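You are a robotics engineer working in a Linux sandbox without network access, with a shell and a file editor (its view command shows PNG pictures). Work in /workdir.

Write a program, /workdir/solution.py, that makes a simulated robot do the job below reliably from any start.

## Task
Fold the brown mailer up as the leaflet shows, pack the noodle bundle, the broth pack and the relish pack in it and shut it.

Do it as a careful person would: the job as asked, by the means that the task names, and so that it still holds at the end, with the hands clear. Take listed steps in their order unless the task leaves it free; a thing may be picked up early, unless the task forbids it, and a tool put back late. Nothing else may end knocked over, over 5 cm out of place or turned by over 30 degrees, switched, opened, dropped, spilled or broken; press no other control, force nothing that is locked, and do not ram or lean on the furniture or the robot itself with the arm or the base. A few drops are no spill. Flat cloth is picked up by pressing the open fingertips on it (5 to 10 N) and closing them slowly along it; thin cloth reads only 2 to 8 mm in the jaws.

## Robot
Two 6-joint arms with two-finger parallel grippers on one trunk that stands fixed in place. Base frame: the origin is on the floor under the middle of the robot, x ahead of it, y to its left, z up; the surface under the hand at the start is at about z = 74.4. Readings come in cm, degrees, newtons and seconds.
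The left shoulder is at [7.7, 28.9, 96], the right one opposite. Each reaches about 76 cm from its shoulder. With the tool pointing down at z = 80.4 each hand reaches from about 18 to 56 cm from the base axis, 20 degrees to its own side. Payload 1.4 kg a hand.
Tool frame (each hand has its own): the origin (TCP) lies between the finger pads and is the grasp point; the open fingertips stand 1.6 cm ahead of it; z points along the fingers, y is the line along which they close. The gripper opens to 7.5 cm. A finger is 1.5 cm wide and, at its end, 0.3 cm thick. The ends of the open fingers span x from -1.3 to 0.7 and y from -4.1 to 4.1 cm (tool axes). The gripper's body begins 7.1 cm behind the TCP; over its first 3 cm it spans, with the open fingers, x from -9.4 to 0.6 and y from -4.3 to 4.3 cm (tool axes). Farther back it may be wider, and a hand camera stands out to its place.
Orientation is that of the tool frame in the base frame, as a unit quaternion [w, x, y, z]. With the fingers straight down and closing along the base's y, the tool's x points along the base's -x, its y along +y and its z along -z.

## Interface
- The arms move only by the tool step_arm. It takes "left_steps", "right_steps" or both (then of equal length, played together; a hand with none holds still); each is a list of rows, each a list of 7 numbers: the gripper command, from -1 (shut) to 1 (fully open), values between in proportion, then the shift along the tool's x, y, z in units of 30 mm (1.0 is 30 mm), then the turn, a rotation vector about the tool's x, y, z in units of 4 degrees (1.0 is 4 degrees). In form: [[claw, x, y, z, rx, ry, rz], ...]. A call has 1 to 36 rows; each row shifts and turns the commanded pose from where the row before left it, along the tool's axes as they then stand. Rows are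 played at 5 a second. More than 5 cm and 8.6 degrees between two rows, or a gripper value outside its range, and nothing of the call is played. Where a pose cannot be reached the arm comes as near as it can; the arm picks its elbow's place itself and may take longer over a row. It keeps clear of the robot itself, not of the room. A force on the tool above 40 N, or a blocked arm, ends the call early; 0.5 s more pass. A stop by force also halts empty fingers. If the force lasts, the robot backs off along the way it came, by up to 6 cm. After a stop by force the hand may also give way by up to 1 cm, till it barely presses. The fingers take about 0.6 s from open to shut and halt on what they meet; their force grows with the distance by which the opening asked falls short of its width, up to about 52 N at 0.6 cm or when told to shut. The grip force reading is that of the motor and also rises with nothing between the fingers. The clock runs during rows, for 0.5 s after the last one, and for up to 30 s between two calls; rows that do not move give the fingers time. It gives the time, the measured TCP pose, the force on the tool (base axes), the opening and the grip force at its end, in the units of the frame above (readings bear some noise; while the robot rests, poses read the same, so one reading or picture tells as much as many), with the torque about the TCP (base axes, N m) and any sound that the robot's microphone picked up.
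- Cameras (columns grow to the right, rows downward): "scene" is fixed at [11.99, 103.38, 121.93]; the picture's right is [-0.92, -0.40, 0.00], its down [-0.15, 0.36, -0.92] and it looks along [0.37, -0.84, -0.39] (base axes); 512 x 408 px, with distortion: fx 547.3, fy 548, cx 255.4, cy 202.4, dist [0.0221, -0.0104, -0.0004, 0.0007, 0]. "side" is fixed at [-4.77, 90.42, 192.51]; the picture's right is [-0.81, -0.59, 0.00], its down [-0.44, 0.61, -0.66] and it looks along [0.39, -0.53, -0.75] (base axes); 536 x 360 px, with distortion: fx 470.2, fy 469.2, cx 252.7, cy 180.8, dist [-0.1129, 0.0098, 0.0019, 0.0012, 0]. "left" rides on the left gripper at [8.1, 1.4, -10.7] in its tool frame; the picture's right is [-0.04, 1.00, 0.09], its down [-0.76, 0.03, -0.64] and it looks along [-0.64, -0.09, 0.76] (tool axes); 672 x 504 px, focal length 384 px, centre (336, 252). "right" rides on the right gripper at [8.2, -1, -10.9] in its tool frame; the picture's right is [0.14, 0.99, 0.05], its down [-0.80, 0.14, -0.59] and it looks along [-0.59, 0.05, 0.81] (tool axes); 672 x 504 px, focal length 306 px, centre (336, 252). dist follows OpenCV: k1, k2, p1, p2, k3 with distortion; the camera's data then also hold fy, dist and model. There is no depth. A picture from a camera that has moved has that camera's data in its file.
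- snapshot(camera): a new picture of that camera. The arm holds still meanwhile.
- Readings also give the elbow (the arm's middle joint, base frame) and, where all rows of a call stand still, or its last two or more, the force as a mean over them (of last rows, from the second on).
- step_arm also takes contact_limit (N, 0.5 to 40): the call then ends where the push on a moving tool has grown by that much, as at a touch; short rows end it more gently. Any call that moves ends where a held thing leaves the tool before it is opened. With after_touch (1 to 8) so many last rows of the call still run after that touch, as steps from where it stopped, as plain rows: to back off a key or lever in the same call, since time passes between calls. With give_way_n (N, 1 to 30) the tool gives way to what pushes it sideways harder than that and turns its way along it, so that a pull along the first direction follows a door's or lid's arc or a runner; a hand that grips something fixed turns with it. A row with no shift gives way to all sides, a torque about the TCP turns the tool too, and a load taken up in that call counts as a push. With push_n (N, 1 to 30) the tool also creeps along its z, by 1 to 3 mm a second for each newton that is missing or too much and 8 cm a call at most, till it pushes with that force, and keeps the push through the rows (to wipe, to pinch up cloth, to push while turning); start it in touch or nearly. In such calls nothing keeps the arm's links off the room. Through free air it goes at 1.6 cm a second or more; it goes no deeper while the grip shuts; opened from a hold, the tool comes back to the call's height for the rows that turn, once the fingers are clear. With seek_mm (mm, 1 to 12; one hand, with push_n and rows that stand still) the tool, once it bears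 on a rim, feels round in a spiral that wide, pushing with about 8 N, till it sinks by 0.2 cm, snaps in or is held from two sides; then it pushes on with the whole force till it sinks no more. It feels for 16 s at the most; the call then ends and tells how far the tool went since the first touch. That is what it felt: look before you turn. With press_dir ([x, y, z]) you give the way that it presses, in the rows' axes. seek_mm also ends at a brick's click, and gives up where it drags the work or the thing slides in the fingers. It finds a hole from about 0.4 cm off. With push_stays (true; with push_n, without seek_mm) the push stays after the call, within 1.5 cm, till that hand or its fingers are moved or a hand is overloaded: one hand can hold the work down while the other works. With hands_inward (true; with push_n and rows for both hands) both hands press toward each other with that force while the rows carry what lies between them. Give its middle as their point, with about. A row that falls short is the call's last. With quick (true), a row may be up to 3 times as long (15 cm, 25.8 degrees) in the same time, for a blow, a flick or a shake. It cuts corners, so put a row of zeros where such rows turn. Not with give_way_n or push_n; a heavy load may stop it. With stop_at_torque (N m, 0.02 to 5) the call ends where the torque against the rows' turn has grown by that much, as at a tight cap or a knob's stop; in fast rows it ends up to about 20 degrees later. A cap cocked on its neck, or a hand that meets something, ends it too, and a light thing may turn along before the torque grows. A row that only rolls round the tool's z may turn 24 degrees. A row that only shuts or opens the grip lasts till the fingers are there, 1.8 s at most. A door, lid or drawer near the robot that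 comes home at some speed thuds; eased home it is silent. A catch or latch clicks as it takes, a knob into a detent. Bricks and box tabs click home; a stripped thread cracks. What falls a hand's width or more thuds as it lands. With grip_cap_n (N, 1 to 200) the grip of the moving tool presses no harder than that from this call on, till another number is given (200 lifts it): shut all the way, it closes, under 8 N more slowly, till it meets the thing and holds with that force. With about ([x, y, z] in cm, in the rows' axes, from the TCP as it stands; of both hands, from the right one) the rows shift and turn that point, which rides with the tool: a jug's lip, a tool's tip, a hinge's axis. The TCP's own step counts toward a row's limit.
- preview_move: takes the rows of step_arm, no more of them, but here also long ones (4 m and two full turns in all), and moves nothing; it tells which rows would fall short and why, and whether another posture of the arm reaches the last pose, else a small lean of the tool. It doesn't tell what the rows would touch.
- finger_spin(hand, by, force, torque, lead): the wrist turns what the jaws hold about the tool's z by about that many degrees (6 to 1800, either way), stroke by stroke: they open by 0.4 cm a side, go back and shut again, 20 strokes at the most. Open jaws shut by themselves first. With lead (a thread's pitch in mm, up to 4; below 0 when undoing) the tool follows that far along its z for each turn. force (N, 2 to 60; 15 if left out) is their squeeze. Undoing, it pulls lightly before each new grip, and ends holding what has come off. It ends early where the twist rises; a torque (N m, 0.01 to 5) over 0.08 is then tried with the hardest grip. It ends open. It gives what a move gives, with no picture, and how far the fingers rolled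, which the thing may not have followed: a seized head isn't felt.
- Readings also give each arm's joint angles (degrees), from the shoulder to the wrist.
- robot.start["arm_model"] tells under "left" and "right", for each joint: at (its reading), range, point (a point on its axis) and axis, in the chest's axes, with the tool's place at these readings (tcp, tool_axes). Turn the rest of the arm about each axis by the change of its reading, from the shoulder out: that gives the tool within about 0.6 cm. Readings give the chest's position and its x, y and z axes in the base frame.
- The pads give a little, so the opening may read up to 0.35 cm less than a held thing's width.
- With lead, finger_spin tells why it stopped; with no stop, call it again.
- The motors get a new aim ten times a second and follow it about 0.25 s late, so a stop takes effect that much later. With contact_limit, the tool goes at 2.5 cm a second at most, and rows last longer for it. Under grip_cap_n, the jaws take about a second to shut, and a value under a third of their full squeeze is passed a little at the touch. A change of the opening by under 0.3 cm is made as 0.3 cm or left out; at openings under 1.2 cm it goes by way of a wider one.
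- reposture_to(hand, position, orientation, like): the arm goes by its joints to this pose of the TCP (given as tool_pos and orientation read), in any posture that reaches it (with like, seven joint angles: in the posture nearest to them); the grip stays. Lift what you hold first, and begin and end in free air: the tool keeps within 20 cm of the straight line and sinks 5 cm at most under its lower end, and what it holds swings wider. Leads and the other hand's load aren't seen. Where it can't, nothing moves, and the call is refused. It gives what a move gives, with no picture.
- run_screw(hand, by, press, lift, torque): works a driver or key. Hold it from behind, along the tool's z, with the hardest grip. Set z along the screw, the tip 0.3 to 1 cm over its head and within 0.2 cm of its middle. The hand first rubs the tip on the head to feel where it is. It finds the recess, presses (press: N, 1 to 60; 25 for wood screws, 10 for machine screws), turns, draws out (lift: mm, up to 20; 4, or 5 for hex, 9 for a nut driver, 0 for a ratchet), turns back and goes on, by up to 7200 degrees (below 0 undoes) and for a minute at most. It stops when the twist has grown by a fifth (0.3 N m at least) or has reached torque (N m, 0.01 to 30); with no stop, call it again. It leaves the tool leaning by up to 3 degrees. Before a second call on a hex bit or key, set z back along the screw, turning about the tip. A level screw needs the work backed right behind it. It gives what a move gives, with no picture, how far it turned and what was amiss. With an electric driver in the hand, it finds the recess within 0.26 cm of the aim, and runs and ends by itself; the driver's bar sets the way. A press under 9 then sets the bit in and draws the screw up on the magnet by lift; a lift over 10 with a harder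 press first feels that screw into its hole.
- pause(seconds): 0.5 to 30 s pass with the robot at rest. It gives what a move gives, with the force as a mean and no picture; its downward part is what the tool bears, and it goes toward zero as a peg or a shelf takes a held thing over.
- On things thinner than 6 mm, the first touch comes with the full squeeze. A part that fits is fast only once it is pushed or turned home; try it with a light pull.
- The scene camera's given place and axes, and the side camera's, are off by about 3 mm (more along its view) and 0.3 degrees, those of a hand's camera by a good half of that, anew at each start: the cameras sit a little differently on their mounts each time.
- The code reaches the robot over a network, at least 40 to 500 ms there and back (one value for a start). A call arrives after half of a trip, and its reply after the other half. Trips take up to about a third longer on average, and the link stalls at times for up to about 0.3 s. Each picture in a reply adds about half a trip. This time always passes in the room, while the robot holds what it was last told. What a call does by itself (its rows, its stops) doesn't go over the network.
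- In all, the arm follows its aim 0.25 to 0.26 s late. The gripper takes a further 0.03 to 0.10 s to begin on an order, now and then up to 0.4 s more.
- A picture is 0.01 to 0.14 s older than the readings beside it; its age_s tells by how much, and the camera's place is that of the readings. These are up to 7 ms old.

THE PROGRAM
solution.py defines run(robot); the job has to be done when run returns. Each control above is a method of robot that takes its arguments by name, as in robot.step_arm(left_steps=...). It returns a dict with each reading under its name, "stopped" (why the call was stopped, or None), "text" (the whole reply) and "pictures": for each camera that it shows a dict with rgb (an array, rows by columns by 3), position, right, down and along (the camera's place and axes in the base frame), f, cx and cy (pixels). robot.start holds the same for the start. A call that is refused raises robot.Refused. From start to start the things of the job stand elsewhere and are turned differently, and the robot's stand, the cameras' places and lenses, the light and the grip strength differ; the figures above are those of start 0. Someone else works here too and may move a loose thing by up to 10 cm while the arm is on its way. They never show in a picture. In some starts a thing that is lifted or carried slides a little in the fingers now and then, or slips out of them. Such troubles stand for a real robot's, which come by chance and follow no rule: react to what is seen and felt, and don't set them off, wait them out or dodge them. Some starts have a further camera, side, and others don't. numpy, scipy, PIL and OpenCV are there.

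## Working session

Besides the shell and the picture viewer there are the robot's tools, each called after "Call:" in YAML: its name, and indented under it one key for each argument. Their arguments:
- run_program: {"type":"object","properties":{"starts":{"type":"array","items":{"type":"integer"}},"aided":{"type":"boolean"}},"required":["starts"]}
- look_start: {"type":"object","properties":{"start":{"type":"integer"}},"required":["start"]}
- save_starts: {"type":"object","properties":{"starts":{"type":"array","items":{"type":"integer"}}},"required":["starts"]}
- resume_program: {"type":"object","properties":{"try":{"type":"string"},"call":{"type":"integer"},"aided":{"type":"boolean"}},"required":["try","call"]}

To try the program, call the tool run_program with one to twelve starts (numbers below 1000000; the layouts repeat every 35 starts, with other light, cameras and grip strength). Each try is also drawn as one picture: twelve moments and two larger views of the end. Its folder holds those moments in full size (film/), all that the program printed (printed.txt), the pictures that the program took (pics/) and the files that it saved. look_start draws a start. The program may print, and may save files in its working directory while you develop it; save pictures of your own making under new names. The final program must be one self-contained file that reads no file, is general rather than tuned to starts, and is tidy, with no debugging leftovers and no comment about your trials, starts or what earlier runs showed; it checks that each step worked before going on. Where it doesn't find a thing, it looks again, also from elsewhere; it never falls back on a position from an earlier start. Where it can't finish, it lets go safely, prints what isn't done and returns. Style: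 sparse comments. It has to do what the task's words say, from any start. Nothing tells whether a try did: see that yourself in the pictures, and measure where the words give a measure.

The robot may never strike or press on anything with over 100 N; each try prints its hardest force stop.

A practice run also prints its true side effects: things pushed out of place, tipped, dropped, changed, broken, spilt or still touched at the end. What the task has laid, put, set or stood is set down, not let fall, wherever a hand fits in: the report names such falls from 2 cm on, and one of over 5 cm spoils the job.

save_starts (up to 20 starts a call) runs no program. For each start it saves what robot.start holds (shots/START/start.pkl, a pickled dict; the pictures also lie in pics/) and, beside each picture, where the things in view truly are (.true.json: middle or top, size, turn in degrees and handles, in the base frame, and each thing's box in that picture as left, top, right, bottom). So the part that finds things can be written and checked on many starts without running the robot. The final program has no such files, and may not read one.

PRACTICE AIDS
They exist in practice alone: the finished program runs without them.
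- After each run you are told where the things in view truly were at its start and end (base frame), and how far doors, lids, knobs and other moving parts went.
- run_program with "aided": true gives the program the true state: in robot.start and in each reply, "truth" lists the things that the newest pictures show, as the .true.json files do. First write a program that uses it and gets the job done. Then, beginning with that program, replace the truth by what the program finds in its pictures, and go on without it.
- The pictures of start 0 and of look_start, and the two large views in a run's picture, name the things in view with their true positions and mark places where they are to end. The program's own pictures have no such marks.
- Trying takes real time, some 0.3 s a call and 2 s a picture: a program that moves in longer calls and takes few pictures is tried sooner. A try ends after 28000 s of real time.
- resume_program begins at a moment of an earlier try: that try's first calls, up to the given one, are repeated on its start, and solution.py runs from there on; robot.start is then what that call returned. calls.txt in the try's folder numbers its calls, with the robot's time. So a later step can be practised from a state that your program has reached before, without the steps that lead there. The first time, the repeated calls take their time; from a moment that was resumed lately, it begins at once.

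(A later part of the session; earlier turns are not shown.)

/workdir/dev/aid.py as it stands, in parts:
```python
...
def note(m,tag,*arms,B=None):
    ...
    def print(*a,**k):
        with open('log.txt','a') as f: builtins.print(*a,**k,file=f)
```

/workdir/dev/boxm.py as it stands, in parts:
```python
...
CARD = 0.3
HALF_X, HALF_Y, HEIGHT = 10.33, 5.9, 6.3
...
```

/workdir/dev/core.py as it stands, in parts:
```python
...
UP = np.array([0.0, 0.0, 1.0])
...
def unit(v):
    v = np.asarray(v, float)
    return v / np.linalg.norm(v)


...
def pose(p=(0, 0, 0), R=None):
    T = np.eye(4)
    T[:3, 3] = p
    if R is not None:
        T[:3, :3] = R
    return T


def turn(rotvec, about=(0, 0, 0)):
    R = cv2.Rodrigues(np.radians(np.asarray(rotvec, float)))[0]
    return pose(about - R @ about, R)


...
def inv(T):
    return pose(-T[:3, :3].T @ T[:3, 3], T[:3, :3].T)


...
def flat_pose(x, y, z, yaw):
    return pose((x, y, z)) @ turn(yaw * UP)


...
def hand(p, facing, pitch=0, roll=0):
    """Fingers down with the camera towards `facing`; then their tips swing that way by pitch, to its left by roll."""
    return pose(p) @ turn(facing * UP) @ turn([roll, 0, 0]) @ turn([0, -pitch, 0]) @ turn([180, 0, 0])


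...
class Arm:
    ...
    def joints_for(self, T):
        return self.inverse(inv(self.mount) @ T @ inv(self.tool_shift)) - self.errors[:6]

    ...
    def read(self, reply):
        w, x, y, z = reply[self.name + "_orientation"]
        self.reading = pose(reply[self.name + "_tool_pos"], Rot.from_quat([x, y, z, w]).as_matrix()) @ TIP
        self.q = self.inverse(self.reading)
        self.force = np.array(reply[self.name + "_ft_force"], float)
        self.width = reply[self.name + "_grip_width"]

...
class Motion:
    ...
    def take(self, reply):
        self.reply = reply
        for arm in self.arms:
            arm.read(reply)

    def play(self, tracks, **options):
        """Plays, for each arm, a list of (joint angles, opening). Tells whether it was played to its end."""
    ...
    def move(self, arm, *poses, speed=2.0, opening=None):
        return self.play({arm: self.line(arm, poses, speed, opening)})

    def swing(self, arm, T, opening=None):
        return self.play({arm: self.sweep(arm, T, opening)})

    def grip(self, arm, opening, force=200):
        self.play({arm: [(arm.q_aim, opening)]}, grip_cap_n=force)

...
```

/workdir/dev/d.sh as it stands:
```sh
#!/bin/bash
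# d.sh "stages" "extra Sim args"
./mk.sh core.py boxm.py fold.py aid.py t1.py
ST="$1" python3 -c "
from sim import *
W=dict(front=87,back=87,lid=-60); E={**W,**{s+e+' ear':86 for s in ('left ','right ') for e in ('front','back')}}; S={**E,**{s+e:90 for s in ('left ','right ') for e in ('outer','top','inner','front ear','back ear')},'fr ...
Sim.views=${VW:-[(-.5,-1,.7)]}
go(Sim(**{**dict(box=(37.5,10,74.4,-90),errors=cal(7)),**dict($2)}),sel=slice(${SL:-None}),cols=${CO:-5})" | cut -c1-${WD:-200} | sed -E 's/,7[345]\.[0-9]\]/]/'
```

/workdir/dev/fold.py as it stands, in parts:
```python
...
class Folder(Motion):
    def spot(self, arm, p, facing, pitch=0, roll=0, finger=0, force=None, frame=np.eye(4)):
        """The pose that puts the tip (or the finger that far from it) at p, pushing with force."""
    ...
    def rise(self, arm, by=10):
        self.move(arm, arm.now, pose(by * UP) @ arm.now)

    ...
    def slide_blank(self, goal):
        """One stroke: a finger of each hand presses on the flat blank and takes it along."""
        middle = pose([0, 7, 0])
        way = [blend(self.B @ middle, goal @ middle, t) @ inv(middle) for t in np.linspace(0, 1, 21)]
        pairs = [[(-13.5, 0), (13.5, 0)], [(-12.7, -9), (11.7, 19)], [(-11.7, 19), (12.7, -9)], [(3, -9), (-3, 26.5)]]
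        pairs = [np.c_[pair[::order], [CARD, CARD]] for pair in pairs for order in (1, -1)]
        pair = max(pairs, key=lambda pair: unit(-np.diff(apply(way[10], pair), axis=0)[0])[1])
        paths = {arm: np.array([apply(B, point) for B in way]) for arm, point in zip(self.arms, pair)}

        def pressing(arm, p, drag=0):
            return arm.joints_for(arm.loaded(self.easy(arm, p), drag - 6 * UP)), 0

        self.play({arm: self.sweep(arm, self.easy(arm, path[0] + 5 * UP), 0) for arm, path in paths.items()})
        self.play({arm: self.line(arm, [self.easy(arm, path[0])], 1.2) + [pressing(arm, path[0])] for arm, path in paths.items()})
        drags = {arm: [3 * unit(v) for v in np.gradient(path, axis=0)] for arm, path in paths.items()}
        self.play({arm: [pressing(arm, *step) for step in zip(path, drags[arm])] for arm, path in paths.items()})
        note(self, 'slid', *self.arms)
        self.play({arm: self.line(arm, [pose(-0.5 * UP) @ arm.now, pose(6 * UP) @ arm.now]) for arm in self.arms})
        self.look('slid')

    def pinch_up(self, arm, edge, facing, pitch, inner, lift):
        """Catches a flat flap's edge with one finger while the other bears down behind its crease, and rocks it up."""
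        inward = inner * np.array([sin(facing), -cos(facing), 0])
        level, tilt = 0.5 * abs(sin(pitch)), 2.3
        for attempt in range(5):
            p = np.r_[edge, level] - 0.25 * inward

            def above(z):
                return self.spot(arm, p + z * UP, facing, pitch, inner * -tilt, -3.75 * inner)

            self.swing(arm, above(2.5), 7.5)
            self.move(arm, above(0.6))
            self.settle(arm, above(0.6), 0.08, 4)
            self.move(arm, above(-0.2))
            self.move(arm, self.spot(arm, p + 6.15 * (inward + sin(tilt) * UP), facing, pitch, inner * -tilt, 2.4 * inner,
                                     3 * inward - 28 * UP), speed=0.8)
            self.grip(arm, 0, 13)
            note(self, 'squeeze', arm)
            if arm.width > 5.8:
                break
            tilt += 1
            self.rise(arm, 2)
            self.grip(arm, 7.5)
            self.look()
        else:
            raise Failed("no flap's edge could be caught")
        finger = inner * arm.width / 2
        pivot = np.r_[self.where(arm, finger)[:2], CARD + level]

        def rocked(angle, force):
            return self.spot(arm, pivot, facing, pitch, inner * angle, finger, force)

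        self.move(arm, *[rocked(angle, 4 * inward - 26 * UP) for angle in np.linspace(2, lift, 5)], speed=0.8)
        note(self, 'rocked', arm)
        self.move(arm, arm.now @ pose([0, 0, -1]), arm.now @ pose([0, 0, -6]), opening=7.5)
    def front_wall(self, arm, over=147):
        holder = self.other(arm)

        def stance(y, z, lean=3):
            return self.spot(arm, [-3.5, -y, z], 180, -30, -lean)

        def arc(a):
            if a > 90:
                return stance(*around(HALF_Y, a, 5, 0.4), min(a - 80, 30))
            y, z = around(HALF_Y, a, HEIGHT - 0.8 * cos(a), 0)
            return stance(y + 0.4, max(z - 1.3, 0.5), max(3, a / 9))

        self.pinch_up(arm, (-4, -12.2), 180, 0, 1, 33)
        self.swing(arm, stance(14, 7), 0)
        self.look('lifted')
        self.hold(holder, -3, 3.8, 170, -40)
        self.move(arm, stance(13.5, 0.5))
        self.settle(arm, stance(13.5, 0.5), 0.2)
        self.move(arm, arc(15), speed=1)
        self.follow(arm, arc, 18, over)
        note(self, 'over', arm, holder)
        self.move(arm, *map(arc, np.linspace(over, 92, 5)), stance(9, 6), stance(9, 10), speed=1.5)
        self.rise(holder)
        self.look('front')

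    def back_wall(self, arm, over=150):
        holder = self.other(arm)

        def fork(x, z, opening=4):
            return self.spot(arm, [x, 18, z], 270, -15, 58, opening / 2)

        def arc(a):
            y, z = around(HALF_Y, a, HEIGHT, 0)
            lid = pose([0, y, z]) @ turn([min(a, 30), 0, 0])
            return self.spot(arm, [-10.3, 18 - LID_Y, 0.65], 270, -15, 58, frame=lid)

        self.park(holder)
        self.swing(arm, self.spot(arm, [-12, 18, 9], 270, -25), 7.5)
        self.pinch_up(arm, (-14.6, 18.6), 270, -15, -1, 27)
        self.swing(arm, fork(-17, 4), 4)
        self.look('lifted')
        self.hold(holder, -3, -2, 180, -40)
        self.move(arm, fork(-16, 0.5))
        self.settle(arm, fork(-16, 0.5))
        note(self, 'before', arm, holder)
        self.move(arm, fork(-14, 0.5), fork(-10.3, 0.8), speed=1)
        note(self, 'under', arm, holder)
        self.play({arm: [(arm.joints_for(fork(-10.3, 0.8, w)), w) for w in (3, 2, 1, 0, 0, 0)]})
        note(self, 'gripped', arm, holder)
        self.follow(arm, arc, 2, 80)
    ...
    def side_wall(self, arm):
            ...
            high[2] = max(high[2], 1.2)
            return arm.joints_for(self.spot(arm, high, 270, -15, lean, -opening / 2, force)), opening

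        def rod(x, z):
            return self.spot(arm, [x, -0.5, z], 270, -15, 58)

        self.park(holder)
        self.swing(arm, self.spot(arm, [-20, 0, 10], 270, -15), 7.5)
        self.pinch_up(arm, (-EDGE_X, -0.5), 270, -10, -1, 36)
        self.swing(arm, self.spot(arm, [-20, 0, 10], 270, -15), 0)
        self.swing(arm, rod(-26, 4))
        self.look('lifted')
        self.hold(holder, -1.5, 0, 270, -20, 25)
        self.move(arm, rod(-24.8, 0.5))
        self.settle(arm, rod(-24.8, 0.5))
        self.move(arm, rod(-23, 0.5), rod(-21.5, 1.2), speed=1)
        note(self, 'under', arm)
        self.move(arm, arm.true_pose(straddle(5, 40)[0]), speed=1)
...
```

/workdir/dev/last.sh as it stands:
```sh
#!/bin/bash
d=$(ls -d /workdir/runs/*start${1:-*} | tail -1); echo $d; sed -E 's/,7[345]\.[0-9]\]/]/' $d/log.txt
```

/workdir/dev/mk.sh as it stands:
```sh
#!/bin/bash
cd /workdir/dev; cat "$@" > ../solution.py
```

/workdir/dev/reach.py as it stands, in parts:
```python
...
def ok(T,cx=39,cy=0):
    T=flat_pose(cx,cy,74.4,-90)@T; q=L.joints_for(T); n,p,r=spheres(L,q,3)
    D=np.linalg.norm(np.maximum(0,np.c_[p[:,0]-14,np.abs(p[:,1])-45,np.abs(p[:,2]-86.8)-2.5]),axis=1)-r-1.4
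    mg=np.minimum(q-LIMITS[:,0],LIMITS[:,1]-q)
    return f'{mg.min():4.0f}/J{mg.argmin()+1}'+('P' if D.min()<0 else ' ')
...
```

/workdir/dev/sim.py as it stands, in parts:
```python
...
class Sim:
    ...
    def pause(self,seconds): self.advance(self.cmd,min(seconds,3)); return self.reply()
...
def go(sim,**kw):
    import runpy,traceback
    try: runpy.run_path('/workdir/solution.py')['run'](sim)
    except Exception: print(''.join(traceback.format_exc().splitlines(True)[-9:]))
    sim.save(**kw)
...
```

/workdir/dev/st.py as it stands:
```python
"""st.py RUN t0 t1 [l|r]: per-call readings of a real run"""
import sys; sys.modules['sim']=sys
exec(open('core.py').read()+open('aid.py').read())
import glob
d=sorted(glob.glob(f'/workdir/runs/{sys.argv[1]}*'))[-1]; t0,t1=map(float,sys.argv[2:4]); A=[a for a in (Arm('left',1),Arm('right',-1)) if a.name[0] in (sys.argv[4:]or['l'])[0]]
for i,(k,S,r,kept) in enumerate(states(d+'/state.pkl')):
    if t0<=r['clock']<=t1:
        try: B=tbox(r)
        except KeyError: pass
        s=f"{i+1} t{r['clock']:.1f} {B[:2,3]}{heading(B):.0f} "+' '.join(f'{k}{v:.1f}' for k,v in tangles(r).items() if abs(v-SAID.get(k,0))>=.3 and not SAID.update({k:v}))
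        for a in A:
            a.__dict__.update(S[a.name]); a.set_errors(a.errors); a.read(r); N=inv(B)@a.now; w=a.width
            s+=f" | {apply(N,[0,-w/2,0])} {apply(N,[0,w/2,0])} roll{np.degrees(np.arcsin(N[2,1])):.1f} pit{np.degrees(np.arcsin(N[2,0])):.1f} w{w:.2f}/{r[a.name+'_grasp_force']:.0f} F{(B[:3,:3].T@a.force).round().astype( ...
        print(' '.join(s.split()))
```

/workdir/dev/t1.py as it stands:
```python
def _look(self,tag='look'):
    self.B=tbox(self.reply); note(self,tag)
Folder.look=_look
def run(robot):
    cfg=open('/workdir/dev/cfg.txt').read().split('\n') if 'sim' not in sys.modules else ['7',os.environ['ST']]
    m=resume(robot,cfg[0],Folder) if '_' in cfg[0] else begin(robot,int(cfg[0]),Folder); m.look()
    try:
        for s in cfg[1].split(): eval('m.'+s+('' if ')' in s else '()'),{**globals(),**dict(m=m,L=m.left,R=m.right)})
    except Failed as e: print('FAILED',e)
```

Call:
run_program:
  starts: [7]
  aided: true

```text
start 7: the program ran to its end; ended at 112 s after 48 calls; force stops 0; side effects: none; picture: runs/024_start7/film.png
truly, at the start (base frame, cm): brown mailer middle [38.1, 10.5, 75.0], turned -102.0 degrees; noodle bundle middle [30.3, -18.6, 75.7], turned -50.0 degrees; brown mailer inside top [38.5, 10.4, 75.1], turned -102.0 degrees; broth pack middle [52.0, 48.5, 75.6], turned 17.0 degrees; relish pack middle [38.9, -39.1, 75.6], turned -151.0 degrees; brown mailer right inner wall middle [33.7, -9.5, 75.0], turned to 0.0 degrees (shut 90.0, open 0.0); brown mailer right wall top middle [34.5, -6.1, 75.0], turned to 0.0 degrees (shut 90.0, open 0.0); brown mailer right outer wall middle [35.2, -2.7, 75.0], turned to -0.0 degrees (shut 90.0, open 0.0); brown mailer right front ear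 middle [26.7, 0.0, 75.0], turned to -0.0 degrees (shut 90.0, open 0.0); brown mailer right back ear middle [44.1, -3.8, 75.0], turned to 0.0 degrees (shut 90.0, open 0.0); brown mailer front wall middle [29.3, 12.4, 75.0], turned to 0.0 degrees (shut 90.0, open 0.0); brown mailer left front ear middle [32.1, 24.7, 75.0], turned to -0.0 degrees (shut 90.0, open 0.0); brown mailer left outer wall middle [41.0, 23.6, 75.0], turned to -0.0 degrees (shut 90.0, open 0.0); brown mailer right lid wing middle [53.2, -4.7, 75.0], turned to 0.0 degrees (shut 90.0, open 0.0); brown mailer left wall top middle [41.7, 27.0, 75.0], turned to 0.0 degrees (shut 90.0, open 0.0); brown mailer back wall middle [47.0, 8.5, 75.0], turned to -0.0 degrees (shut 90.0, open 0.0)
truly, at the end (base frame, cm): brown mailer middle [39.4, 9.4, 75.0], turned -101.0 degrees; noodle bundle middle [30.3, -18.6, 75.7], turned -50.0 degrees; brown mailer inside top [39.8, 9.3, 75.1], turned -101.0 degrees; broth pack middle [52.0, 48.5, 75.6], turned 17.0 degrees; relish pack middle [38.9, -39.1, 75.6], turned -151.0 degrees; brown mailer left lid wing middle [59.2, 17.4, 75.0], turned to 0.5 degrees (shut 90.0, open 0.0); brown mailer lid middle [57.0, 6.1, 75.0], turned to 0.0 degrees (shut 90.0, open 0.0); brown mailer left back ear middle [50.5, 20.1, 75.0], turned to 0.2 degrees (shut 90.0, open 0.0); brown mailer back wall middle [48.3, 7.7, 75.0], turned to -0.0 degrees (shut 90.0, open 0.0); brown mailer tuck flap middle [65.4, 4.5, 75.0], turned to 0.0 degrees (shut 90.0, open 0.0); brown mailer left outer wall middle [41.9, 22.7, 75.0], turned to -0.0 degrees (shut 90.0, open 0.0); brown mailer left wall top middle [42.5, 26.1, 75.0], turned to 0.1 degrees (shut 90.0, open 0.0); brown mailer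 right lid wing middle [54.9, -5.3, 75.0], turned to 0.0 degrees (shut 90.0, open 0.0); brown mailer right back ear middle [45.8, -4.7, 75.0], turned to 0.1 degrees (shut 90.0, open 0.0); brown mailer left inner wall middle [43.2, 29.4, 75.0], turned to -0.0 degrees (shut 90.0, open 0.0); brown mailer right inner wall middle [35.6, -10.7, 75.0], turned to -0.0 degrees (shut 90.0, open 0.0)
truly, parts that move: brown mailer right inner wall turns from 90 (shut) to 0 (open) degrees: 0 at the start, 0 to 0 on the way, -0 at the end; brown mailer right wall top turns from 90 (shut) to 0 (open) degrees: 0 at the start, 0 to 0.1 on the way, 0.1 at the end; brown mailer right outer wall turns from 90 (shut) to 0 (open) degrees: -0 at the start, -0 to 0.2 on the way, 0.1 at the end; brown mailer right front ear turns from 90 (shut) to 0 (open) degrees: -0 at the start, -0 to -0 on the way, 0 at the end; brown mailer right back ear turns from 90 (shut) to 0 (open) degrees: 0 at the start, 0 to 0.1 on the way, 0.1 at the end; brown mailer front wall turns from 90 (shut) to 0 (open) degrees: 0 at the start, 0 to 37.3 on the way, 15.3 at the end; brown mailer left front ear turns from 90 (shut) to 0 (open) degrees: -0 at the start, -0 to -0 on the way, 0 at the end; brown mailer left outer wall turns from 90 (shut) to 0 (open) degrees: -0 at the start, -0 to -0 on the way, -0 at the end
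```

```bash
cd /workdir/dev; ./last.sh
```

```text
/workdir/runs/024_start7
look t2 box[38.1,10.5]-102/0
slid t12 box[37.8,10.4]-94/0 |l [-13.1 -2.9 -0.1] F[1 2 2] |r [13.9 0.9 0.6] F[ 1 -4 6]
slid t14 box[37.8,10.4]-94/0
squeeze t35 box[37.8,10.4]-94/0 |l [-3.9 -8.8 -0.6] F[ 0 -4 28] w7.09/16
rocked t40 box[38.1,10.3]-94/0 F14 |l [-4.1 -8.2 1.1] F[ 0 -6 24] w5.35/0
lifted t46 box[38.9,10.1]-95/0
over t72 box[40.0,10.2]-99/0 F15 |l [-3.2 -3.4 3.2] F[ 0 -1 -1] |r [4.1 3.5 0.1] F[ 3 -1 23]
front t78 box[40.0,10.2]-99/0
squeeze t104 box[40.0,10.4]-99/0 |l [-10.6 17.9 -1.1] F[-2 -1 26] w6.88/10
rocked t109 box[40.0,10.5]-99/0 |l [-7.1 18.6 -0.3] F[ 0 -1 23]
FAILED the left hand cannot reach [60.2 23.2 80.5] [-10.  91.   7.  80.  30. -13.]
```

```bash
cd /workdir/dev; python3 st.py 024 39 68 l | cut -c1-200; echo;  python3 st.py 024 94 112 l
```

```text
16 t40.2 [38.1 10.3]-94 F14.0 | [ -4.06 -10.47 2.56] [-4.05 -5.95 -0.29] roll-32.3 pit0.3 w5.35/0 F[ 0 -6 24]
17 t42.8 [38.9 10.1]-94 | [-4.09 -9.02 8.28] [-4.03 -2.7 4.34] roll-32.0 pit-0.1 w7.45/0 F[ 0 -3 1]
18 t45.8 [38.9 10.1]-94 | [ -3.71 -17.01 6.91] [ -3.71 -13.3 7.1 ] roll3.0 pit-29.9 w3.71/0 F[ 1 -1 -1]
19 t49.5 [38.9 10.1]-94 | [ -3.66 -15.19 6.99] [ -3.66 -15.19 6.99] roll3.0 pit-29.9 w0.00/32 F[-1 0 0]
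20 t51.4 [38.9 10.1]-94 | [ -3.66 -15.19 6.99] [ -3.66 -15.19 6.99] roll3.0 pit-29.9 w0.00/32 F[-1 0 0]
21 t55.2 [38.9 10.1]-94 | [ -3.66 -15.19 6.99] [ -3.66 -15.19 6.99] roll3.0 pit-29.9 w0.00/31 F[0 0 1]
22 t56.9 [38.9 10.1]-94 | [ -3.53 -13.25 0.7 ] [ -3.53 -13.25 0.7 ] roll3.4 pit-29.8 w0.00/31 F[ 0 -1 2]
23 t58.0 [38.9 10.1]-94 | [ -3.59 -13.55 0.47] [ -3.59 -13.55 0.47] roll3.1 pit-29.7 w0.00/32 F[-1 0 0]
24 t59.4 [38.9 10.1]-94 F13.5 | [ -3.59 -12.47 0.46] [ -3.59 -12.47 0.46] roll1.3 pit-30.0 w0.00/32 F[ 1 -3 0]
25 t60.7 [38.9 10.1]-94 F17.3 | [ -3.65 -12.23 1.55] [ -3.65 -12.23 1.55] roll1.1 pit-29.8 w0.00/31 F[ 0 -1 0]
26 t62.0 [38.9 10.1]-94 F22.7 | [ -3.68 -11.97 2.13] [ -3.68 -11.97 2.13] roll1.6 pit-30.0 w0.00/32 F[-1 -2 -2]
27 t63.3 [38.9 10.1]-94 F27.5 | [ -3.71 -11.68 2.61] [ -3.71 -11.68 2.61] roll2.0 pit-29.7 w0.00/32 F[ 1 -3 -2]
28 t64.6 [38.9 10.1]-95 F30.9 | [ -3.74 -11.46 2.9 ] [ -3.74 -11.46 2.9 ] roll2.5 pit-29.8 w0.00/32 F[-1 -5 -2]
29 t65.8 [39. 10.1]-95 F34.0 | [ -3.72 -11.19 3.27] [ -3.72 -11.19 3.27] roll3.0 pit-29.4 w0.00/31 F[-1 -4 -2]
30 t67.2 [39.3 10.1]-96 F37.3 | [ -3.76 -10.88 3.62] [ -3.76 -10.88 3.62] roll4.4 pit-28.7 w0.00/31 F[-2 -5 -2]

45 t98.1 [40. 10.2]-99 | [-7.16 17.82 -1.02] [-14.67 17.85 -1.22] roll-1.5 pit-13.6 w7.51/0 F[-2 -1 27]
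46 t104.0 [40. 10.4]-99 Lw0.4 | [-7.21 17.9 -0.99] [-14.09 17.93 -1.19] roll-1.6 pit-13.5 w6.88/10 F[-2 -1 26]
47 t108.6 [40. 10.5]-99 | [-7.14 18.56 -0.29] [-7.14 18.56 -0.29] roll22.6 pit-15.5 w0.00/0 F[ 0 -1 23]
48 t111.4 [39.4 9.4]-101 | [-3.7 17.13 3.39] [-10.59 16.96 6.38] roll23.4 pit-15.6 w7.51/0 F[ 1 0 -1]
```

```bash
cd /workdir/runs; for r in 019 020; do tail -n 22 ${r}_start7/log.txt 2>/dev/null || tail -n 22 ${r}_start7/printed.txt; done | cut -c1-150 | tail -n 22; cd ../dev; python3 - <<'EOF'
from reach import *
def ok2(T,cx,cy,yaw): return ok(inv(flat_pose(0,0,74.4,-90))@flat_pose(cx,cy,74.4,yaw)@T,0,0)
for yaw in (-75,-60,-45):
 for cx,cy in ((34,0),(34,6),(38,6),(36,12)):
    P=(cx,cy,yaw)
    print(P,'pinch',ok2(hand([-4,-9,0],180),*P),'over',*[ok2(hand([-4,-5.5,0.5],180,p,62),*P) for p in (10,0,-15,-30)],'wing',*[ok2(hand([-8,19.3,0],270,p,r)@pose([0,3.3,0]),*P) for p,r in ((0,0),(0,-28),(-8,-28))],
     'fork',*[ok2(hand([-10.5,18,0],270,p,58),*P) for p in (0,-15)],'carry',*[ok2(pose([0,.8,3.6])@turn([30,0,0])@hand([-10.5,6,0],270,p,58),*P) for p in (10,0,-15)])
EOF
```

```text
rot30 t25 box[38.1,10.5,75.0]-102/0 F35 |l [-4.05 -8.23 1.28] d[ 2.54 6.49 -6.29] F[-0.4 -4.5 27. ] w6.55/8
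rel t34 box[38.2,10.3,75.0]-102/0 F14 |l [-3.78 -8.89 0.95] d[-0.16 -0.15 -0.21] F[0.6 0.1 0.2]
shut t46 box[38.0,10.4,75.0]-102/0 F14 |l [-3.75 -9.21 -0.35] d[ 0.78 -0.75 -2.89] F[ 0.6 -6.4 28.5] w5.96/6
rot15 t48 box[38.0,10.4,75.0]-102/0 F29 |l [-3.87 -8.92 0.46] d[ 1.9 3.81 -4.09] F[ 0.5 -8. 27.1] w5.96/6
rot30 t50 box[38.0,10.4,75.0]-102/0 F44 |l [-3.92 -8.49 1.24] d[ 2.48 7.75 -6.65] F[-0.5 -6.7 26.7] w5.89/8
rel t60 box[38.0,10.3,75.0]-102/0 F21 |l [-3.78 -8.91 0.94] d[-0.15 -0.11 -0.16] F[ 0.1 -0.3 1.3]
shut t71 box[37.8,10.4,75.0]-102/0 F20 |l [-3.77 -9.09 -0.3 ] d[ 0.76 -0.65 -2.92] F[ 0.1 -6.5 29.5] w5.76/6
rot15 t74 box[37.8,10.4,75.0]-102/0 F35 |l [-3.86 -8.82 0.48] d[ 1.89 3.9 -4.12] F[ 0.4 -5.2 27.2] w5.74/5
rot30 t76 box[37.8,10.4,75.0]-102/0 F50 |l [-3.94 -8.36 1.18] d[ 2.53 7.81 -6.63] F[-1.4 -7.5 26.1] w5.76/7
rel t85 box[37.9,10.3,75.0]-102/0 F25 |l [-3.8 -8.96 0.89] d[-0.08 -0.11 -0.15] F[0.4 0.6 1. ]
2.5 t90 box[37.8,10.3,75.0]-102/0 F52 |l [-4.11 -8.68 1.41] d[ 0.28 0.56 -2.2 ] F[ 1.6 -8.2 20. ] w2.68/17
0 t92 box[38.0,10.2,75.0]-102/0 F89 |l [-3.91 -6.07 0.13] d[ 0.11 -0.76 -0.97] F[-1.1 -1.7 5.6] w0.25/22
rel t95 box[38.6,10.1,75.0]-102/0 F44 |l [-3.62 -8.52 -0.22] d[-0.28 -1.95 -0.52] F[1. 1.9 4.5]
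over15 t100 box[37.9,10.0,75.0]-102/0 F103 |l [-3.81 -6. -0.07] d[ 0.14 0.66 -1.07] F[-0.2 -2.4 4.4] w0.27/13
rel t103 box[38.3,10.0,75.0]-102/0 F55 |l [-3.68 -8.31 0.55] d[ 0.01 -0.36 -0.87] F[-0.6 0.9 5.7]
over30 t107 box[38.0,9.9,75.0]-102/0 F118 |l [-3.79 -5.93 0.08] d[ 0.27 1.61 -2.1 ] F[-0.2 -3.8 5.8] w0.27/12
rel t110 box[38.2,9.9,75.0]-102/0 F68 |l [-3.7 -8.07 1.27] d[ 0.17 0.98 -1.8 ] F[1.4 0.9 7.5]
over45 t115 box[38.7,9.7,75.0]-102/0 F130 |l [-3.67 -5.82 0.17] d[ 0.06 1.4 -3.46] F[ -2.6 -10.6 17.2] w0.25/12
rel t118 box[39.0,9.6,75.0]-101/0 F81 |l [-3.63 -7.62 1.84] d[-0.07 0.86 -3.09] F[2. 3.4 9.3]
20s t138 box[39.0,9.6,75.0]-101/0 F81
over45 t141 box[38.9,9.5,75.0]-102/0 F129 |l [-3.79 -5.98 0.18] d[ 0.09 1.27 -3.47] F[ -4.6 -14. 21. ] w0.29/8
rel t165 box[39.1,9.5,75.0]-102/0 F80 |l [-3.62 -7.66 1.77] d[-0.06 0.73 -3.02] F[ 2.3 2.7 10.2]
(34, 0, -75) pinch   52/J4  over  -39/J4   -26/J4     3/J4    26/J5  wing   30/J4   -18/J3    -7/J4  fork   33/J5    42/J5  carry   34/J3    23/J3     0/J4P
(34, 6, -75) pinch   56/J3  over  -23/J4   -12/J4     3/J4    19/J4  wing   33/J4   -10/J4    13/J4  fork   30/J5    36/J5  carry   35/J5    25/J3     7/J4 
(38, 6, -75) pinch   56/J4  over  -42/J4   -35/J4   -10/J4     8/J4  wing   19/J4   -25/J3   -11/J3  fork   31/J5    37/J5  carry   35/J5    35/J3    16/J4 
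(36, 12, -75) pinch   47/J3  over  -21/J4   -13/J4    -3/J4     8/J4  wing   29/J4    -8/J3    17/J4  fork   30/J5    32/J5  carry   31/J5    29/J5    20/J3 
(34, 0, -60) pinch   49/J4  over  -23/J4     2/J4    28/J5    22/J5  wing   43/J4    -3/J4     9/J4  fork   37/J5    32/J4  carry   15/J3     7/J3   -24/J4P
(34, 6, -60) pinch   56/J4  over  -10/J4     3/J4    24/J4    23/J5  wing   44/J4     7/J4    19/J4  fork   33/J5    38/J3  carry   17/J3     7/J3   -28/J4P
(38, 6, -60) pinch   52/J4  over  -33/J4   -10/J4    13/J4    24/J5  wing   36/J4   -14/J4     6/J4  fork   33/J5    43/J5  carry   26/J3    16/J3   -10/J4P
(36, 12, -60) pinch   53/J3  over  -12/J4    -2/J4    13/J4    28/J5  wing   40/J4     7/J4    21/J4  fork   31/J5    37/J5  carry   27/J3    16/J3    -6/J4P
(34, 0, -45) pinch   45/J4  over    7/J4    28/J5    25/J5    27/J5  wing   53/J4    12/J4    17/J4  fork   26/J3     4/J4  carry    1/J3P   -3/J3P  -30/J4P
(34, 6, -45) pinch   53/J4  over    7/J4    24/J4    26/J5    23/J5  wing   54/J4    17/J4    23/J4  fork   32/J3    15/J4  carry   -1/J3P   -8/J3P  -72/J4P
(38, 6, -45) pinch   49/J4  over   -7/J4    12/J4    26/J5    23/J5  wing   48/J4     7/J4    15/J4  fork   38/J5    23/J4  carry    8/J3     1/J3P  -37/J4P
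(36, 12, -45) pinch   57/J4  over    1/J4    14/J4    29/J5    22/J5  wing   50/J4    16/J4    25/J4  fork   33/J5    29/J3  carry    8/J3    -2/J3P  -60/J4P
```

```bash
cd /workdir/dev; cat >> reach.py <<'EOF'
def ok2(T,cx,cy,yaw): return ok(inv(flat_pose(0,0,74.4,-90))@flat_pose(cx,cy,74.4,yaw)@T,0,0)
EOF
python3 - <<'EOF'
from reach import *
for P in ((35,-10,-90),(35,10,-90),(35,10,-80),(35,-10,-100),(34,8,-70),(34,8,-55)):
    print(P,'pinch',ok2(hand([-6,-9,0],180),*P),'over',*[ok2(hand([-6,-5.5,0.5],180,p,62),*P) for p in (0,-10,-20,-30,-40)],'wing',*[ok2(hand([-8,19.3,0],270,p,r)@pose([0,3.3,0]),*P) for p,r in ((-5,-25),(-10,-25),(-15,-25))])
EOF
```

```text
(35, -10, -90) pinch   44/J4  over  -54/J4   -44/J4   -33/J4   -20/J4    12/J4  wing  -56/J3   -46/J3   -37/J3 
(35, 10, -90) pinch   40/J3  over  -18/J4   -14/J4   -10/J4    -6/J4    -2/J4  wing   -5/J3    23/J4    36/J4 
(35, 10, -80) pinch   43/J3  over  -12/J4    -6/J4    -1/J4     5/J4    11/J4  wing   12/J4    25/J4    36/J4 
(35, -10, -100) pinch   46/J4  over  -61/J4   -54/J4   -47/J4   -38/J4   -27/J4  wing  -67/J3   -57/J3   -46/J3 
(34, 8, -70) pinch   48/J3  over   -3/J4     5/J4    14/J4    23/J4    25/J5  wing   18/J4    27/J4    35/J4 
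(34, 8, -55) pinch   54/J3  over   12/J4    24/J4    29/J5    24/J5    19/J5  wing   23/J4    29/J4    35/J4 
```

```bash
cd /workdir/dev; python3 - <<'EOF'
s=open('fold.py').read()
a=s.index("        finger = inner * arm.width / 2"); b=s.index("    def back_wall")
s=s[:a]+'''        width = arm.width
        pivot = p + 7.35 * inward + CARD * UP

        def rocked(angle, opening, force=26, shift=0):
            T = self.spot(arm, pivot + shift, facing, pitch, inner * angle, inner * opening / 2, force * (0.1 * inward - UP))
            return arm.joints_for(T)

        for part in np.split(np.linspace(-1, lift, 12), 4):
            self.play({arm: [(rocked(angle, width), 0) for angle in part]})
            note(self, 'rocked', arm)
        self.play({arm: [(arm.q_aim + t * (rocked(lift, 7.4, 12) - arm.q_aim), 7.4) for t in np.linspace(0.2, 1, 5)]})
        return rocked

    def let_up(self, arm):
        self.move(arm, pose(0.5 * UP) @ arm.now, pose(5 * UP) @ arm.now)

    def front_wall(self, arm, over=147):
        def gripping(angle):
            frame = turn([90 - angle, 0, 0], np.array([0, -HALF_Y, CARD / 2]))
            return self.spot(arm, [-4, -HALF_Y, 1.2], 180, -10, frame=frame)

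        rocked = self.pinch_up(arm, (-4, -12.2), 180, -10, 1, 28)
        self.play({arm: [(rocked(angle, 7.4, 12), 7.4) for angle in np.linspace(28, 0, 6)]})
        note(self, 'level', arm)
        self.play({arm: [(rocked(0, w, 10 * min(1, w / 5), (1 - w / 7.4) * np.array([0, -0.7, 0.8])), w) for w in np.linspace(7, 0, 15)]}, grip_cap_n=200)
        note(self, 'closed', arm)
        self.move(arm, gripping(90))
        self.move(arm, *map(gripping, np.linspace(90, over, 10)))
        note(self, 'over', arm)
        self.move(arm, *map(gripping, np.linspace(over, 90, 10)))
        self.grip(arm, 3)
        self.rise(arm, 8)
        self.look('front')

'''+s[b:]
s=s.replace("(-14.6, 18.6), 270, -15, -1, 27)","(-14.6, 19.3), 270, -5, -1, 25)\n        self.let_up(arm)").replace("270, -10, -1, 36)","270, -10, -1, 36)\n        self.let_up(arm)")
s=s.replace("[x, 18, z], 270, -15, 58","[x, 18, z], 270, 10, 58").replace("0.65], 270, -15, 58","0.65], 270, 10, 58").replace("self.grip(arm, 0, 13)","self.grip(arm, 0, 12)")
open('fold.py','w').write(s)
EOF
./d.sh "front_wall(L) back_wall(L)" "box=(35,8,74.4,-62)"; printf '7\nslide_blank(flat_pose(35,8,m.B[2,3],-57)) park(L,R) front_wall(L) back_wall(L)' > cfg.txt
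```

```text
look t1 box[35.0,8.0]-62/0
squeeze t10 box[34.9,8.0]-62/0 |l [-4.9 -8.7 -0.6] F[-1 -4 27] w7.08/0 L:base L:front L:table
rocked t11 box[34.9,8.0]-62/0 F7 |l [-4.7 -8.7 -0.1] F[-1 -3 25] w6.90/0 L:base L:front
rocked t12 box[35.0,8.0]-62/0 F16 |l [-4.7 -8.8 0.4] F[-1 -3 25] w6.66/0 L:base L:front
rocked t13 box[35.0,8.0]-62/0 F24 |l [-4.6 -8.8 0.8] F[-1 -3 24] w6.40/0 L:base L:front
rocked t14 box[35.0,8.0]-62/0 F31 |l [-4.4 -8.6 1.3] F[ 0 -4 24] w6.14/0 L:base L:front
level t18 box[35.1,8.0]-62/0 F5 |l [-4.4 -9.9 0.2] F[ 0 -3 14] L:base L:front
closed t22 box[40.0,10.3]-64/0 F10 |l [ -3.9 -12. 1.4] F[0 0 0] L:base L:front
over t26 box[40.0,10.3]-64/0 F6 |l [ -3.9 -11. 0.9] F[0 0 1] L:front
front t32 box[39.9,10.2]-64/0 F12 L:front
squeeze t45 box[39.9,10.3]-64/0 |l [-11.4 18.2 -1.6] F[-4 -1 24] w7.18/0 L:left wing L:lid L:table
rocked t46 box[39.9,10.3]-64/0 Lw7 |l [-11.4 18.3 -1.1] F[-3 -1 22] w6.96/0 L:left wing L:lid
rocked t47 box[39.9,10.3]-64/0 Lw16 |l [-11.4 18.4 -0.7] F[-3 -1 22] w6.68/0 L:left wing L:lid
rocked t48 box[39.9,10.2]-64/0 Lw24 |l [-11.4 18.5 -0.3] F[-3 -1 22] w6.36/0 L:left wing L:lid
rocked t49 box[39.9,10.2]-64/0 Lw32 |l [-11.3 18.7 0.1] F[-3 -1 22] w6.02/0 L:left wing L:lid
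lifted t55 box[39.9,9.9]-64/0 Lw14 L:left wing L:lid
before t66 box[39.9,9.9]-64/0 |l [-15. 18.1 2.2] F[0 0 0] |r [ 3.6 -3.2 -1.1] F[ 0 -1 19] R:base
under t68 box[39.9,9.9]-64/0 Lw27 |l [-9.7 18.1 2.1] F[-1 0 0] |r [ 3.7 -3.2 -1.1] F[-1 -1 18] L:left wing R:base
gripped t71 box[39.9,9.9]-64/0 B1 Lw32 |l [-10.1 18.1 0.8] F[0 0 0] w0.30/0 |r [ 3.7 -3.2 -1.1] F[ 0 -1 18] L:left wing R:base
up t82 box[39.6,9.9]-62/0 B67 lid-34 |l [-10. 12.3 9.4] F[-2 4 0] w0.29/0 |r [ 3.7 -3.2 -1.1] F[ 0 -1 19] L:left wing R:base
over t89 box[39.4,9.8]-61/0 B135 LBe-5 RBe-5 lid-106 Lw29 |l [-10.1 5.5 7.3] F[-6 2 10] w0.29/0 |r [ 3.7 -3.1 -1.1] F[ 1 -1 20] L:left wing R:base
back t97 box[39.5,9.7]-62/0 B75 LBe-0 RBe-0 lid-64 Lw15 L:left wing R:base
```

```bash
cd /workdir/dev; python3 - <<'EOF'
s=open('fold.py').read()
s=s.replace("""        return rocked

    def let_up(self, arm):
        self.move(arm, pose(0.5 * UP) @ arm.now, pose(5 * UP) @ arm.now)
""","""        self.move(arm, pose(0.5 * UP) @ arm.now, pose(4 * UP) @ arm.now)
        self.swing(arm, above(5))
        self.look('pinched')
""").replace("\n        self.let_up(arm)","").replace("above(2.5), 7.5","above(3.5), 7.5")
a=s.index("        rocked = self.pinch_up(arm, (-4"); b=s.index("        note(self, 'closed'")
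s=s[:a]+'''        def closing(opening, z=0.0, force=None):
            p = np.array([-4, -5.5, 0.4 + z]) + (1 - opening / 7.5) * np.array([0, -0.25, 0.8])
            return self.spot(arm, p, 180, -10, 0, opening / 2, force)

        self.pinch_up(arm, (-4, -12.2), 180, -10, 1, 28)
        self.pinch_up(arm, (-4, -12.3), 180, -10, 1, 48)
        self.move(arm, closing(7.5, 0.3))
        self.play({arm: [(arm.joints_for(closing(w, 0, -min(10, 2.5 * w) * UP)), w) for w in np.linspace(7.5, 0, 16)]}, grip_cap_n=200)
'''+s[b:]
s=s.replace("if arm.width > 5.8:","if arm.width > 5.3:")
open('fold.py','w').write(s)
EOF
./d.sh "front_wall(L)" "box=(35,8,74.4,-62)" | tail -n 11
```

```text
rocked t15 box[35.0,8.0]-62/0 F31 |l [-4.5 -8.6 1.3] F[ 0 -4 24] w6.14/0 L:base L:front
pinched t19 box[35.1,8.0]-62/0 F13 L:base L:front
squeeze t26 box[35.0,7.9]-62/0 |l [-5. -8.7 -0.6] F[-1 -4 27] w6.78/0 L:base L:front L:table
rocked t27 box[35.0,7.9]-62/0 F25 |l [-4.8 -8.7 0.1] F[-1 -3 25] w6.51/0 L:base L:front
rocked t28 box[35.0,7.9]-62/0 F41 |l [-4.6 -8.5 0.9] F[-1 -3 24] w6.17/0 L:base L:front
rocked t29 box[35.2,8.0]-62/0 F54 |l [-4.4 -8.3 1.5] F[ 0 -4 24] w5.69/0 L:base L:front
rocked t30 box[35.2,8.0]-62/0 F68 |l [-4.2 -7.7 1.9] F[ 0 -4 24] w5.61/0 L:base L:front
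pinched t36 box[35.2,8.0]-62/0 F37 L:base L:front
closed t40 box[35.6,7.9]-62/0 F89 |l [-4.1 -5.9 1.7] F[0 0 3] w0.29/0 L:base L:front
over t44 box[35.6,7.9]-62/3 F142 B3 LFe-15 RFe-15 |l [-4.1 -4.7 1.2] F[-1 2 5] w0.27/0 L:front
front t50 box[35.4,7.8]-63/0 F84 B-0 LFe-5 RFe-5 L:front
```

Call:
run_program:
  starts: [7]
  aided: true

```text
start 7: the program ran to its end; ended at 119 s after 56 calls; force stops 0; side effects: kit box lid is still touched; picture: runs/025_start7/film.png
truly, at the start (base frame, cm): brown mailer middle [38.1, 10.5, 75.0], turned -102.0 degrees; noodle bundle middle [30.3, -18.6, 75.7], turned -50.0 degrees; brown mailer inside top [38.5, 10.4, 75.1], turned -102.0 degrees; broth pack middle [52.0, 48.5, 75.6], turned 17.0 degrees; relish pack middle [38.9, -39.1, 75.6], turned -151.0 degrees; brown mailer right inner wall middle [33.7, -9.5, 75.0], turned to 0.0 degrees (shut 90.0, open 0.0); brown mailer right wall top middle [34.5, -6.1, 75.0], turned to 0.0 degrees (shut 90.0, open 0.0); brown mailer right outer wall middle [35.2, -2.7, 75.0], turned to -0.0 degrees (shut 90.0, open 0.0); brown mailer right front ear middle [26.7, 0.0, 75.0], turned to -0.0 degrees (shut 90.0, open 0.0); brown mailer right back ear middle [44.1, -3.8, 75.0], turned to 0.0 degrees (shut 90.0, open 0.0); brown mailer front wall middle [29.3, 12.4, 75.0], turned to 0.0 degrees (shut 90.0, open 0.0); brown mailer left front ear middle [32.1, 24.7, 75.0], turned to -0.0 degrees (shut 90.0, open 0.0); brown mailer left outer wall middle [41.0, 23.6, 75.0], turned to -0.0 degrees (shut 90.0, open 0.0); brown mailer right lid wing middle [53.2, -4.7, 75.0], turned to 0.0 degrees (shut 90.0, open 0.0); brown mailer left wall top middle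 [41.7, 27.0, 75.0], turned to 0.0 degrees (shut 90.0, open 0.0); brown mailer back wall middle [47.0, 8.5, 75.0], turned to -0.0 degrees (shut 90.0, open 0.0)
truly, at the end (base frame, cm): brown mailer middle [37.7, 10.1, 75.0], turned -77.0 degrees; noodle bundle middle [30.3, -18.6, 75.7], turned -50.0 degrees; brown mailer inside top [38.1, 10.2, 75.1], turned -77.0 degrees; broth pack middle [52.0, 48.5, 75.6], turned 17.0 degrees; relish pack middle [38.9, -39.1, 75.6], turned -151.0 degrees; brown mailer left lid wing middle [52.6, 25.4, 75.4], turned to 11.1 degrees (shut 90.0, open 0.0); brown mailer left back ear middle [43.5, 24.4, 75.0], turned to 0.1 degrees (shut 90.0, open 0.0); brown mailer lid middle [55.2, 14.2, 75.0], turned to 0.0 degrees (shut 90.0, open 0.0); brown mailer tuck flap middle [63.5, 16.1, 75.0], turned to 0.1 degrees (shut 90.0, open 0.0); brown mailer back wall middle [46.5, 12.2, 75.0], turned to -0.0 degrees (shut 90.0, open 0.0); brown mailer left outer wall middle [34.6, 23.3, 75.0], turned to 0.0 degrees (shut 90.0, open 0.0); brown mailer left wall top middle [33.8, 26.7, 75.0], turned to 0.1 degrees (shut 90.0, open 0.0); brown mailer left inner wall middle [33.1, 30.0, 75.0], turned to -0.0 degrees (shut 90.0, open 0.0); brown mailer right lid wing middle [57.8, 3.0, 75.0], turned to 0.0 degrees (shut 90.0, open 0.0); brown mailer left front ear middle [28.2, 20.9, 77.9], turned to -1.0 degrees (shut 90.0, open 0.0); brown mailer right back ear middle [49.2, -0.2, 75.0], turned to 0.0 degrees (shut 90.0, open 0.0)
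truly, parts that move: brown mailer right inner wall turns from 90 (shut) to 0 (open) degrees: 0 at the start, 0 to 0 on the way, -0 at the end; brown mailer right wall top turns from 90 (shut) to 0 (open) degrees: 0 at the start, 0 to 0.1 on the way, 0.1 at the end; brown mailer right outer wall turns from 90 (shut) to 0 (open) degrees: -0 at the start, -0 to -0 on the way, -0 at the end; brown mailer right front ear turns from 90 (shut) to 0 (open) degrees: -0 at the start, -4 to -0 on the way, -1 at the end; brown mailer right back ear turns from 90 (shut) to 0 (open) degrees: 0 at the start, 0 to 0 on the way, 0 at the end; brown mailer front wall turns from 90 (shut) to 0 (open) degrees: 0 at the start, 0 to 139.5 on the way, 73.1 at the end; brown mailer left front ear turns from 90 (shut) to 0 (open) degrees: -0 at the start, -4 to -0 on the way, -1 at the end; brown mailer left outer wall turns from 90 (shut) to 0 (open) degrees: -0 at the start, -0 to 0.1 on the way, 0 at the end
```

```bash
cd /workdir/dev; ./last.sh
```

```text
/workdir/runs/025_start7
look t2 box[38.1,10.5]-102/0
slid t12 box[37.2,9.9]-78/0 |l [-11.3 -8.1 -0.1] F[1 1 0] |r [13.8 2.5 0.6] F[ 1 -2 3]
slid t14 box[37.2,9.9]-78/0
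squeeze t32 box[37.2,9.9]-77/0 |l [-4.3 -9. -0.6] F[ 0 -3 26] w7.11/8
rocked t34 box[37.2,9.9]-77/0 F7 |l [-4.3 -8.9 -0. ] F[ 1 -4 28] w7.07/15
rocked t36 box[37.2,9.9]-77/0 F15 |l [-4.3 -8.6 0.4] F[ 1 -5 25] w7.02/12
rocked t37 box[37.2,9.9]-77/0 F25 |l [-4.4 -8.4 0.9] F[-1 -4 25] w6.97/8
rocked t39 box[37.2,9.9]-77/0 F33 |l [-4.4 -8.1 1.3] F[ 0 -5 26] w6.79/8
pinched t44 box[37.2,9.9]-77/0 F11
squeeze t61 box[37.1,9.9]-77/0 |l [-4.2 -9. -0.5] F[-1 -4 26] w6.88/10
rocked t62 box[37.1,9.9]-77/0 F22 |l [-4.1 -8.7 0.2] F[ 1 -3 26] w6.80/7
rocked t64 box[37.1,9.9]-77/0 F36 |l [-4.3 -8.4 0.9] F[ 0 -4 27] w6.41/9
rocked t66 box[37.1,9.9]-77/0 F49 |l [-4.3 -8.3 1.5] F[ 1 -6 24] w5.83/12
rocked t68 box[37.1,9.9]-77/0 F62 |l [-4.3 -7.7 2. ] F[-2 -7 26] w5.80/11
pinched t74 box[37.2,9.9]-77/0 F29
closed t80 box[37.6,9.9]-77/1 F87 B1 |l [-4.2 -6. 1.1] F[-1 -1 1] w0.22/55
over t84 box[39.1,9.4]-76/0 F140 B0 LFe-4 RFe-4 |l [-4.3 -5.3 0.9] F[-3 -6 8] w0.25/55
front t90 box[37.7,10.0]-77/0 F73 LFe-1 RFe-1
squeeze t110 box[37.7,10.1]-77/0 |l [-10.7 19.1 -0.9] F[-3 0 27] w7.06/12
rocked t112 box[37.7,10.1]-77/0 Lw6 |l [-10.6 19.2 -0.5] F[-4 -1 26] w7.04/11
rocked t113 box[37.7,10.1]-77/0 Lw15 |l [-10.5 19.3 -0. ] F[-4 0 27] w6.97/21
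rocked t115 box[37.7,10.1]-77/0 Lw24 |l [-10.3 19.6 0.5] F[-3 0 25] w6.48/10
rocked t117 box[37.7,10.1]-77/0 Lw32 |l [-9.9 20.2 1. ] F[-2 1 27] w6.28/9
FAILED the left hand cannot reach [55.2 24.7 80.6] [ 13.  80.  13.  88. 114.  24.]
```

```bash
cd /workdir/dev; python3 - <<'EOF'
s=open('fold.py').read()
s=s.replace("""pose(0.5 * UP) @ arm.now, pose(4 * UP) @ arm.now)
        self.swing(arm, above(5))""","""pose(0.7 * UP) @ arm.now, above(5))""").replace("inner, lift):","inner, lift, squeeze=10):").replace("self.grip(arm, 0, 12)","self.grip(arm, 0, squeeze)")
s=s.replace("""        for part in np.split(np.linspace(-1, lift, 12), 4):
            self.play({arm: [(rocked(angle, width), 0) for angle in part]})
            note(self, 'rocked', arm)
""","""        self.play({arm: [(rocked(angle, width), 0) for angle in np.linspace(-1, lift, 14)]})
        self.wait(1)
        note(self, 'rocked', arm)
""")
a=s.index("    def front_wall"); b=s.index("    def back_wall")
s=s[:a]+'''    def gripping_front(self, arm, angle=90):
        frame = turn([90 - angle, 0, 0], np.array([0, -HALF_Y, CARD / 2]))
        return self.spot(arm, [-4, -HALF_Y, 1.2], 180, -10, force=-np.interp(angle, [90, 130, 145], [1, 3, 9]) * UP, frame=frame)

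    def grab_front(self, arm):
        def closing(opening, z=0.0, force=None):
            p = np.array([-4, -5.5, 0.4 + z]) + (1 - opening / 7.5) * np.array([0, -0.25, 0.8])
            return self.spot(arm, p, 180, -10, 0, opening / 2, force)

        self.move(arm, closing(7.5, 0.3))
        self.play({arm: [(arm.joints_for(closing(w, 0, -min(10, 2.5 * w) * UP)), w) for w in np.linspace(7.5, 0, 16)]}, grip_cap_n=200)
        note(self, 'closed', arm)

    def crease_front(self, arm, over):
        self.move(arm, *[self.gripping_front(arm, a) for a in np.linspace(90, over, 10)])
        self.wait(4)
        note(self, 'over', arm)
        self.move(arm, *[self.gripping_front(arm, a) for a in np.linspace(over, 90, 10)])
        note(self, 'returned', arm)

    def tow(self, arm, goal):
        """Draws the mailer, held by a wall, over the counter and lets go."""
        self.move(arm, goal @ inv(self.B) @ arm.aim, speed=0.8)
        self.grip(arm, 3)
        self.rise(arm, 8)
        self.look('towed')

    def front_wall(self, arm):
        self.pinch_up(arm, (-4, -12.2), 180, -10, 1, 28)
        self.pinch_up(arm, (-4, -12.3), 180, -10, 1, 48, 7)
        self.grab_front(arm)
        self.crease_front(arm, 149)
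        self.tow(arm, flat_pose(35.5, 11, self.B[2, 3], -76))

'''+s[b:]
s=s.replace("drag - 6 * UP","drag - 12 * UP").replace("[3 * unit(v)","[6 * unit(v)")
s=s.replace("""        note(self, 'over', arm, holder)
        self.move(arm, *map(arc, np.linspace(over, 88""","""        self.wait(4)
        note(self, 'over', arm, holder)
        self.move(arm, *map(arc, np.linspace(over, 88""").replace("def back_wall(self, arm, over=150)","def back_wall(self, arm, over=155)")
open('fold.py','w').write(s)
s=open('core.py').read().replace("    def grip(self","    def wait(self, seconds):\n        self.take(self.robot.pause(seconds=seconds))\n\n    def grip(self"); open('core.py','w').write(s)
EOF
./d.sh "front_wall(L) back_wall(L)" "box=(35,8,74.4,-62)" | tail -n 13 | cut -c1-120; grep -n " 80\.\| 79\." ../runs/025_start7/calls.txt; printf '025_start7\ncrease_front(L,149) tow(L,flat_pose(35.5,11,m.B[2,3],-76)) back_wall(L)' > cfg.txt
```

```text
over t44 box[35.3,7.9]-62/0 F147 LFe-47 RFe-47 |l [-4.2 -4.6 0.7] F[ 0 0 11] w0.28/0 L:front
returned t47 box[35.3,7.9]-62/0 F90 LFe-25 RFe-25 |l [-4.1 -6. 1.6] F[-1 0 5] w0.29/0 L:front
towed t52 box[35.7,9.4]-76/0 F87 L:front
squeeze t65 box[35.7,9.5]-76/0 LFe-24 RFe-24 |l [-11.3 18.2 -1.6] F[-3 -1 24] w7.20/0 L:left wing L:lid L:table
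rocked t69 box[35.7,9.4]-76/0 Lw35 |l [-11.1 18.7 0.1] F[-3 -1 22] w6.15/0 L:left wing L:lid
pinched t73 box[35.7,9.4]-76/0 Lw16 L:left wing L:lid
lifted t75 box[35.7,9.4]-76/0
before t85 box[35.7,9.3]-76/0 F84 |l [-15.1 18. 2.1] F[0 0 0] |r [ 3.9 -3.1 -0.9] F[ 0 -1 19] R(5):front R:base
under t86 box[35.7,9.3]-76/0 Lw26 |l [-9.9 18.1 2.1] F[-1 0 0] |r [ 3.9 -3.1 -0.9] F[ 0 -1 19] L:left wing R(5):front R:
gripped t89 box[35.7,9.3]-76/0 Lw32 |l [-10.2 18. 0.8] F[0 0 0] w0.30/0 |r [ 3.9 -3.1 -0.9] F[ 0 -1 18] L:left wing R(5)
up t100 box[35.5,9.4]-75/0 B69 lid-35 |l [-10.1 12.1 9.5] F[-2 4 0] w0.29/0 |r [ 4. -3. -0.9] F[ 0 -1 19] L:left wing R(
over t112 box[35.2,9.2]-74/0 B139 LBe-11 RBe-11 lid-111 Lw30 |l [-10. 5. 6.6] F[-6 3 12] w0.29/0 |r [ 3.9 -2.8 -0.9] F[ 
back t122 box[34.9,9.0]-74/0 F86 B78 LBe-2 RBe-1 lid-67 Lw16 L:left wing R(5):front R:base
37:37 79.5 s step_arm
38:38 80.6 s step_arm
```

```bash
cd /workdir/dev; sed -i 's/self.hold(holder, -3, -2, 180, -40)/self.hold(holder, -3, -1.5, 180, -35)/' fold.py; ./mk.sh core.py boxm.py fold.py aid.py t1.py
```

```text
(no output)
```

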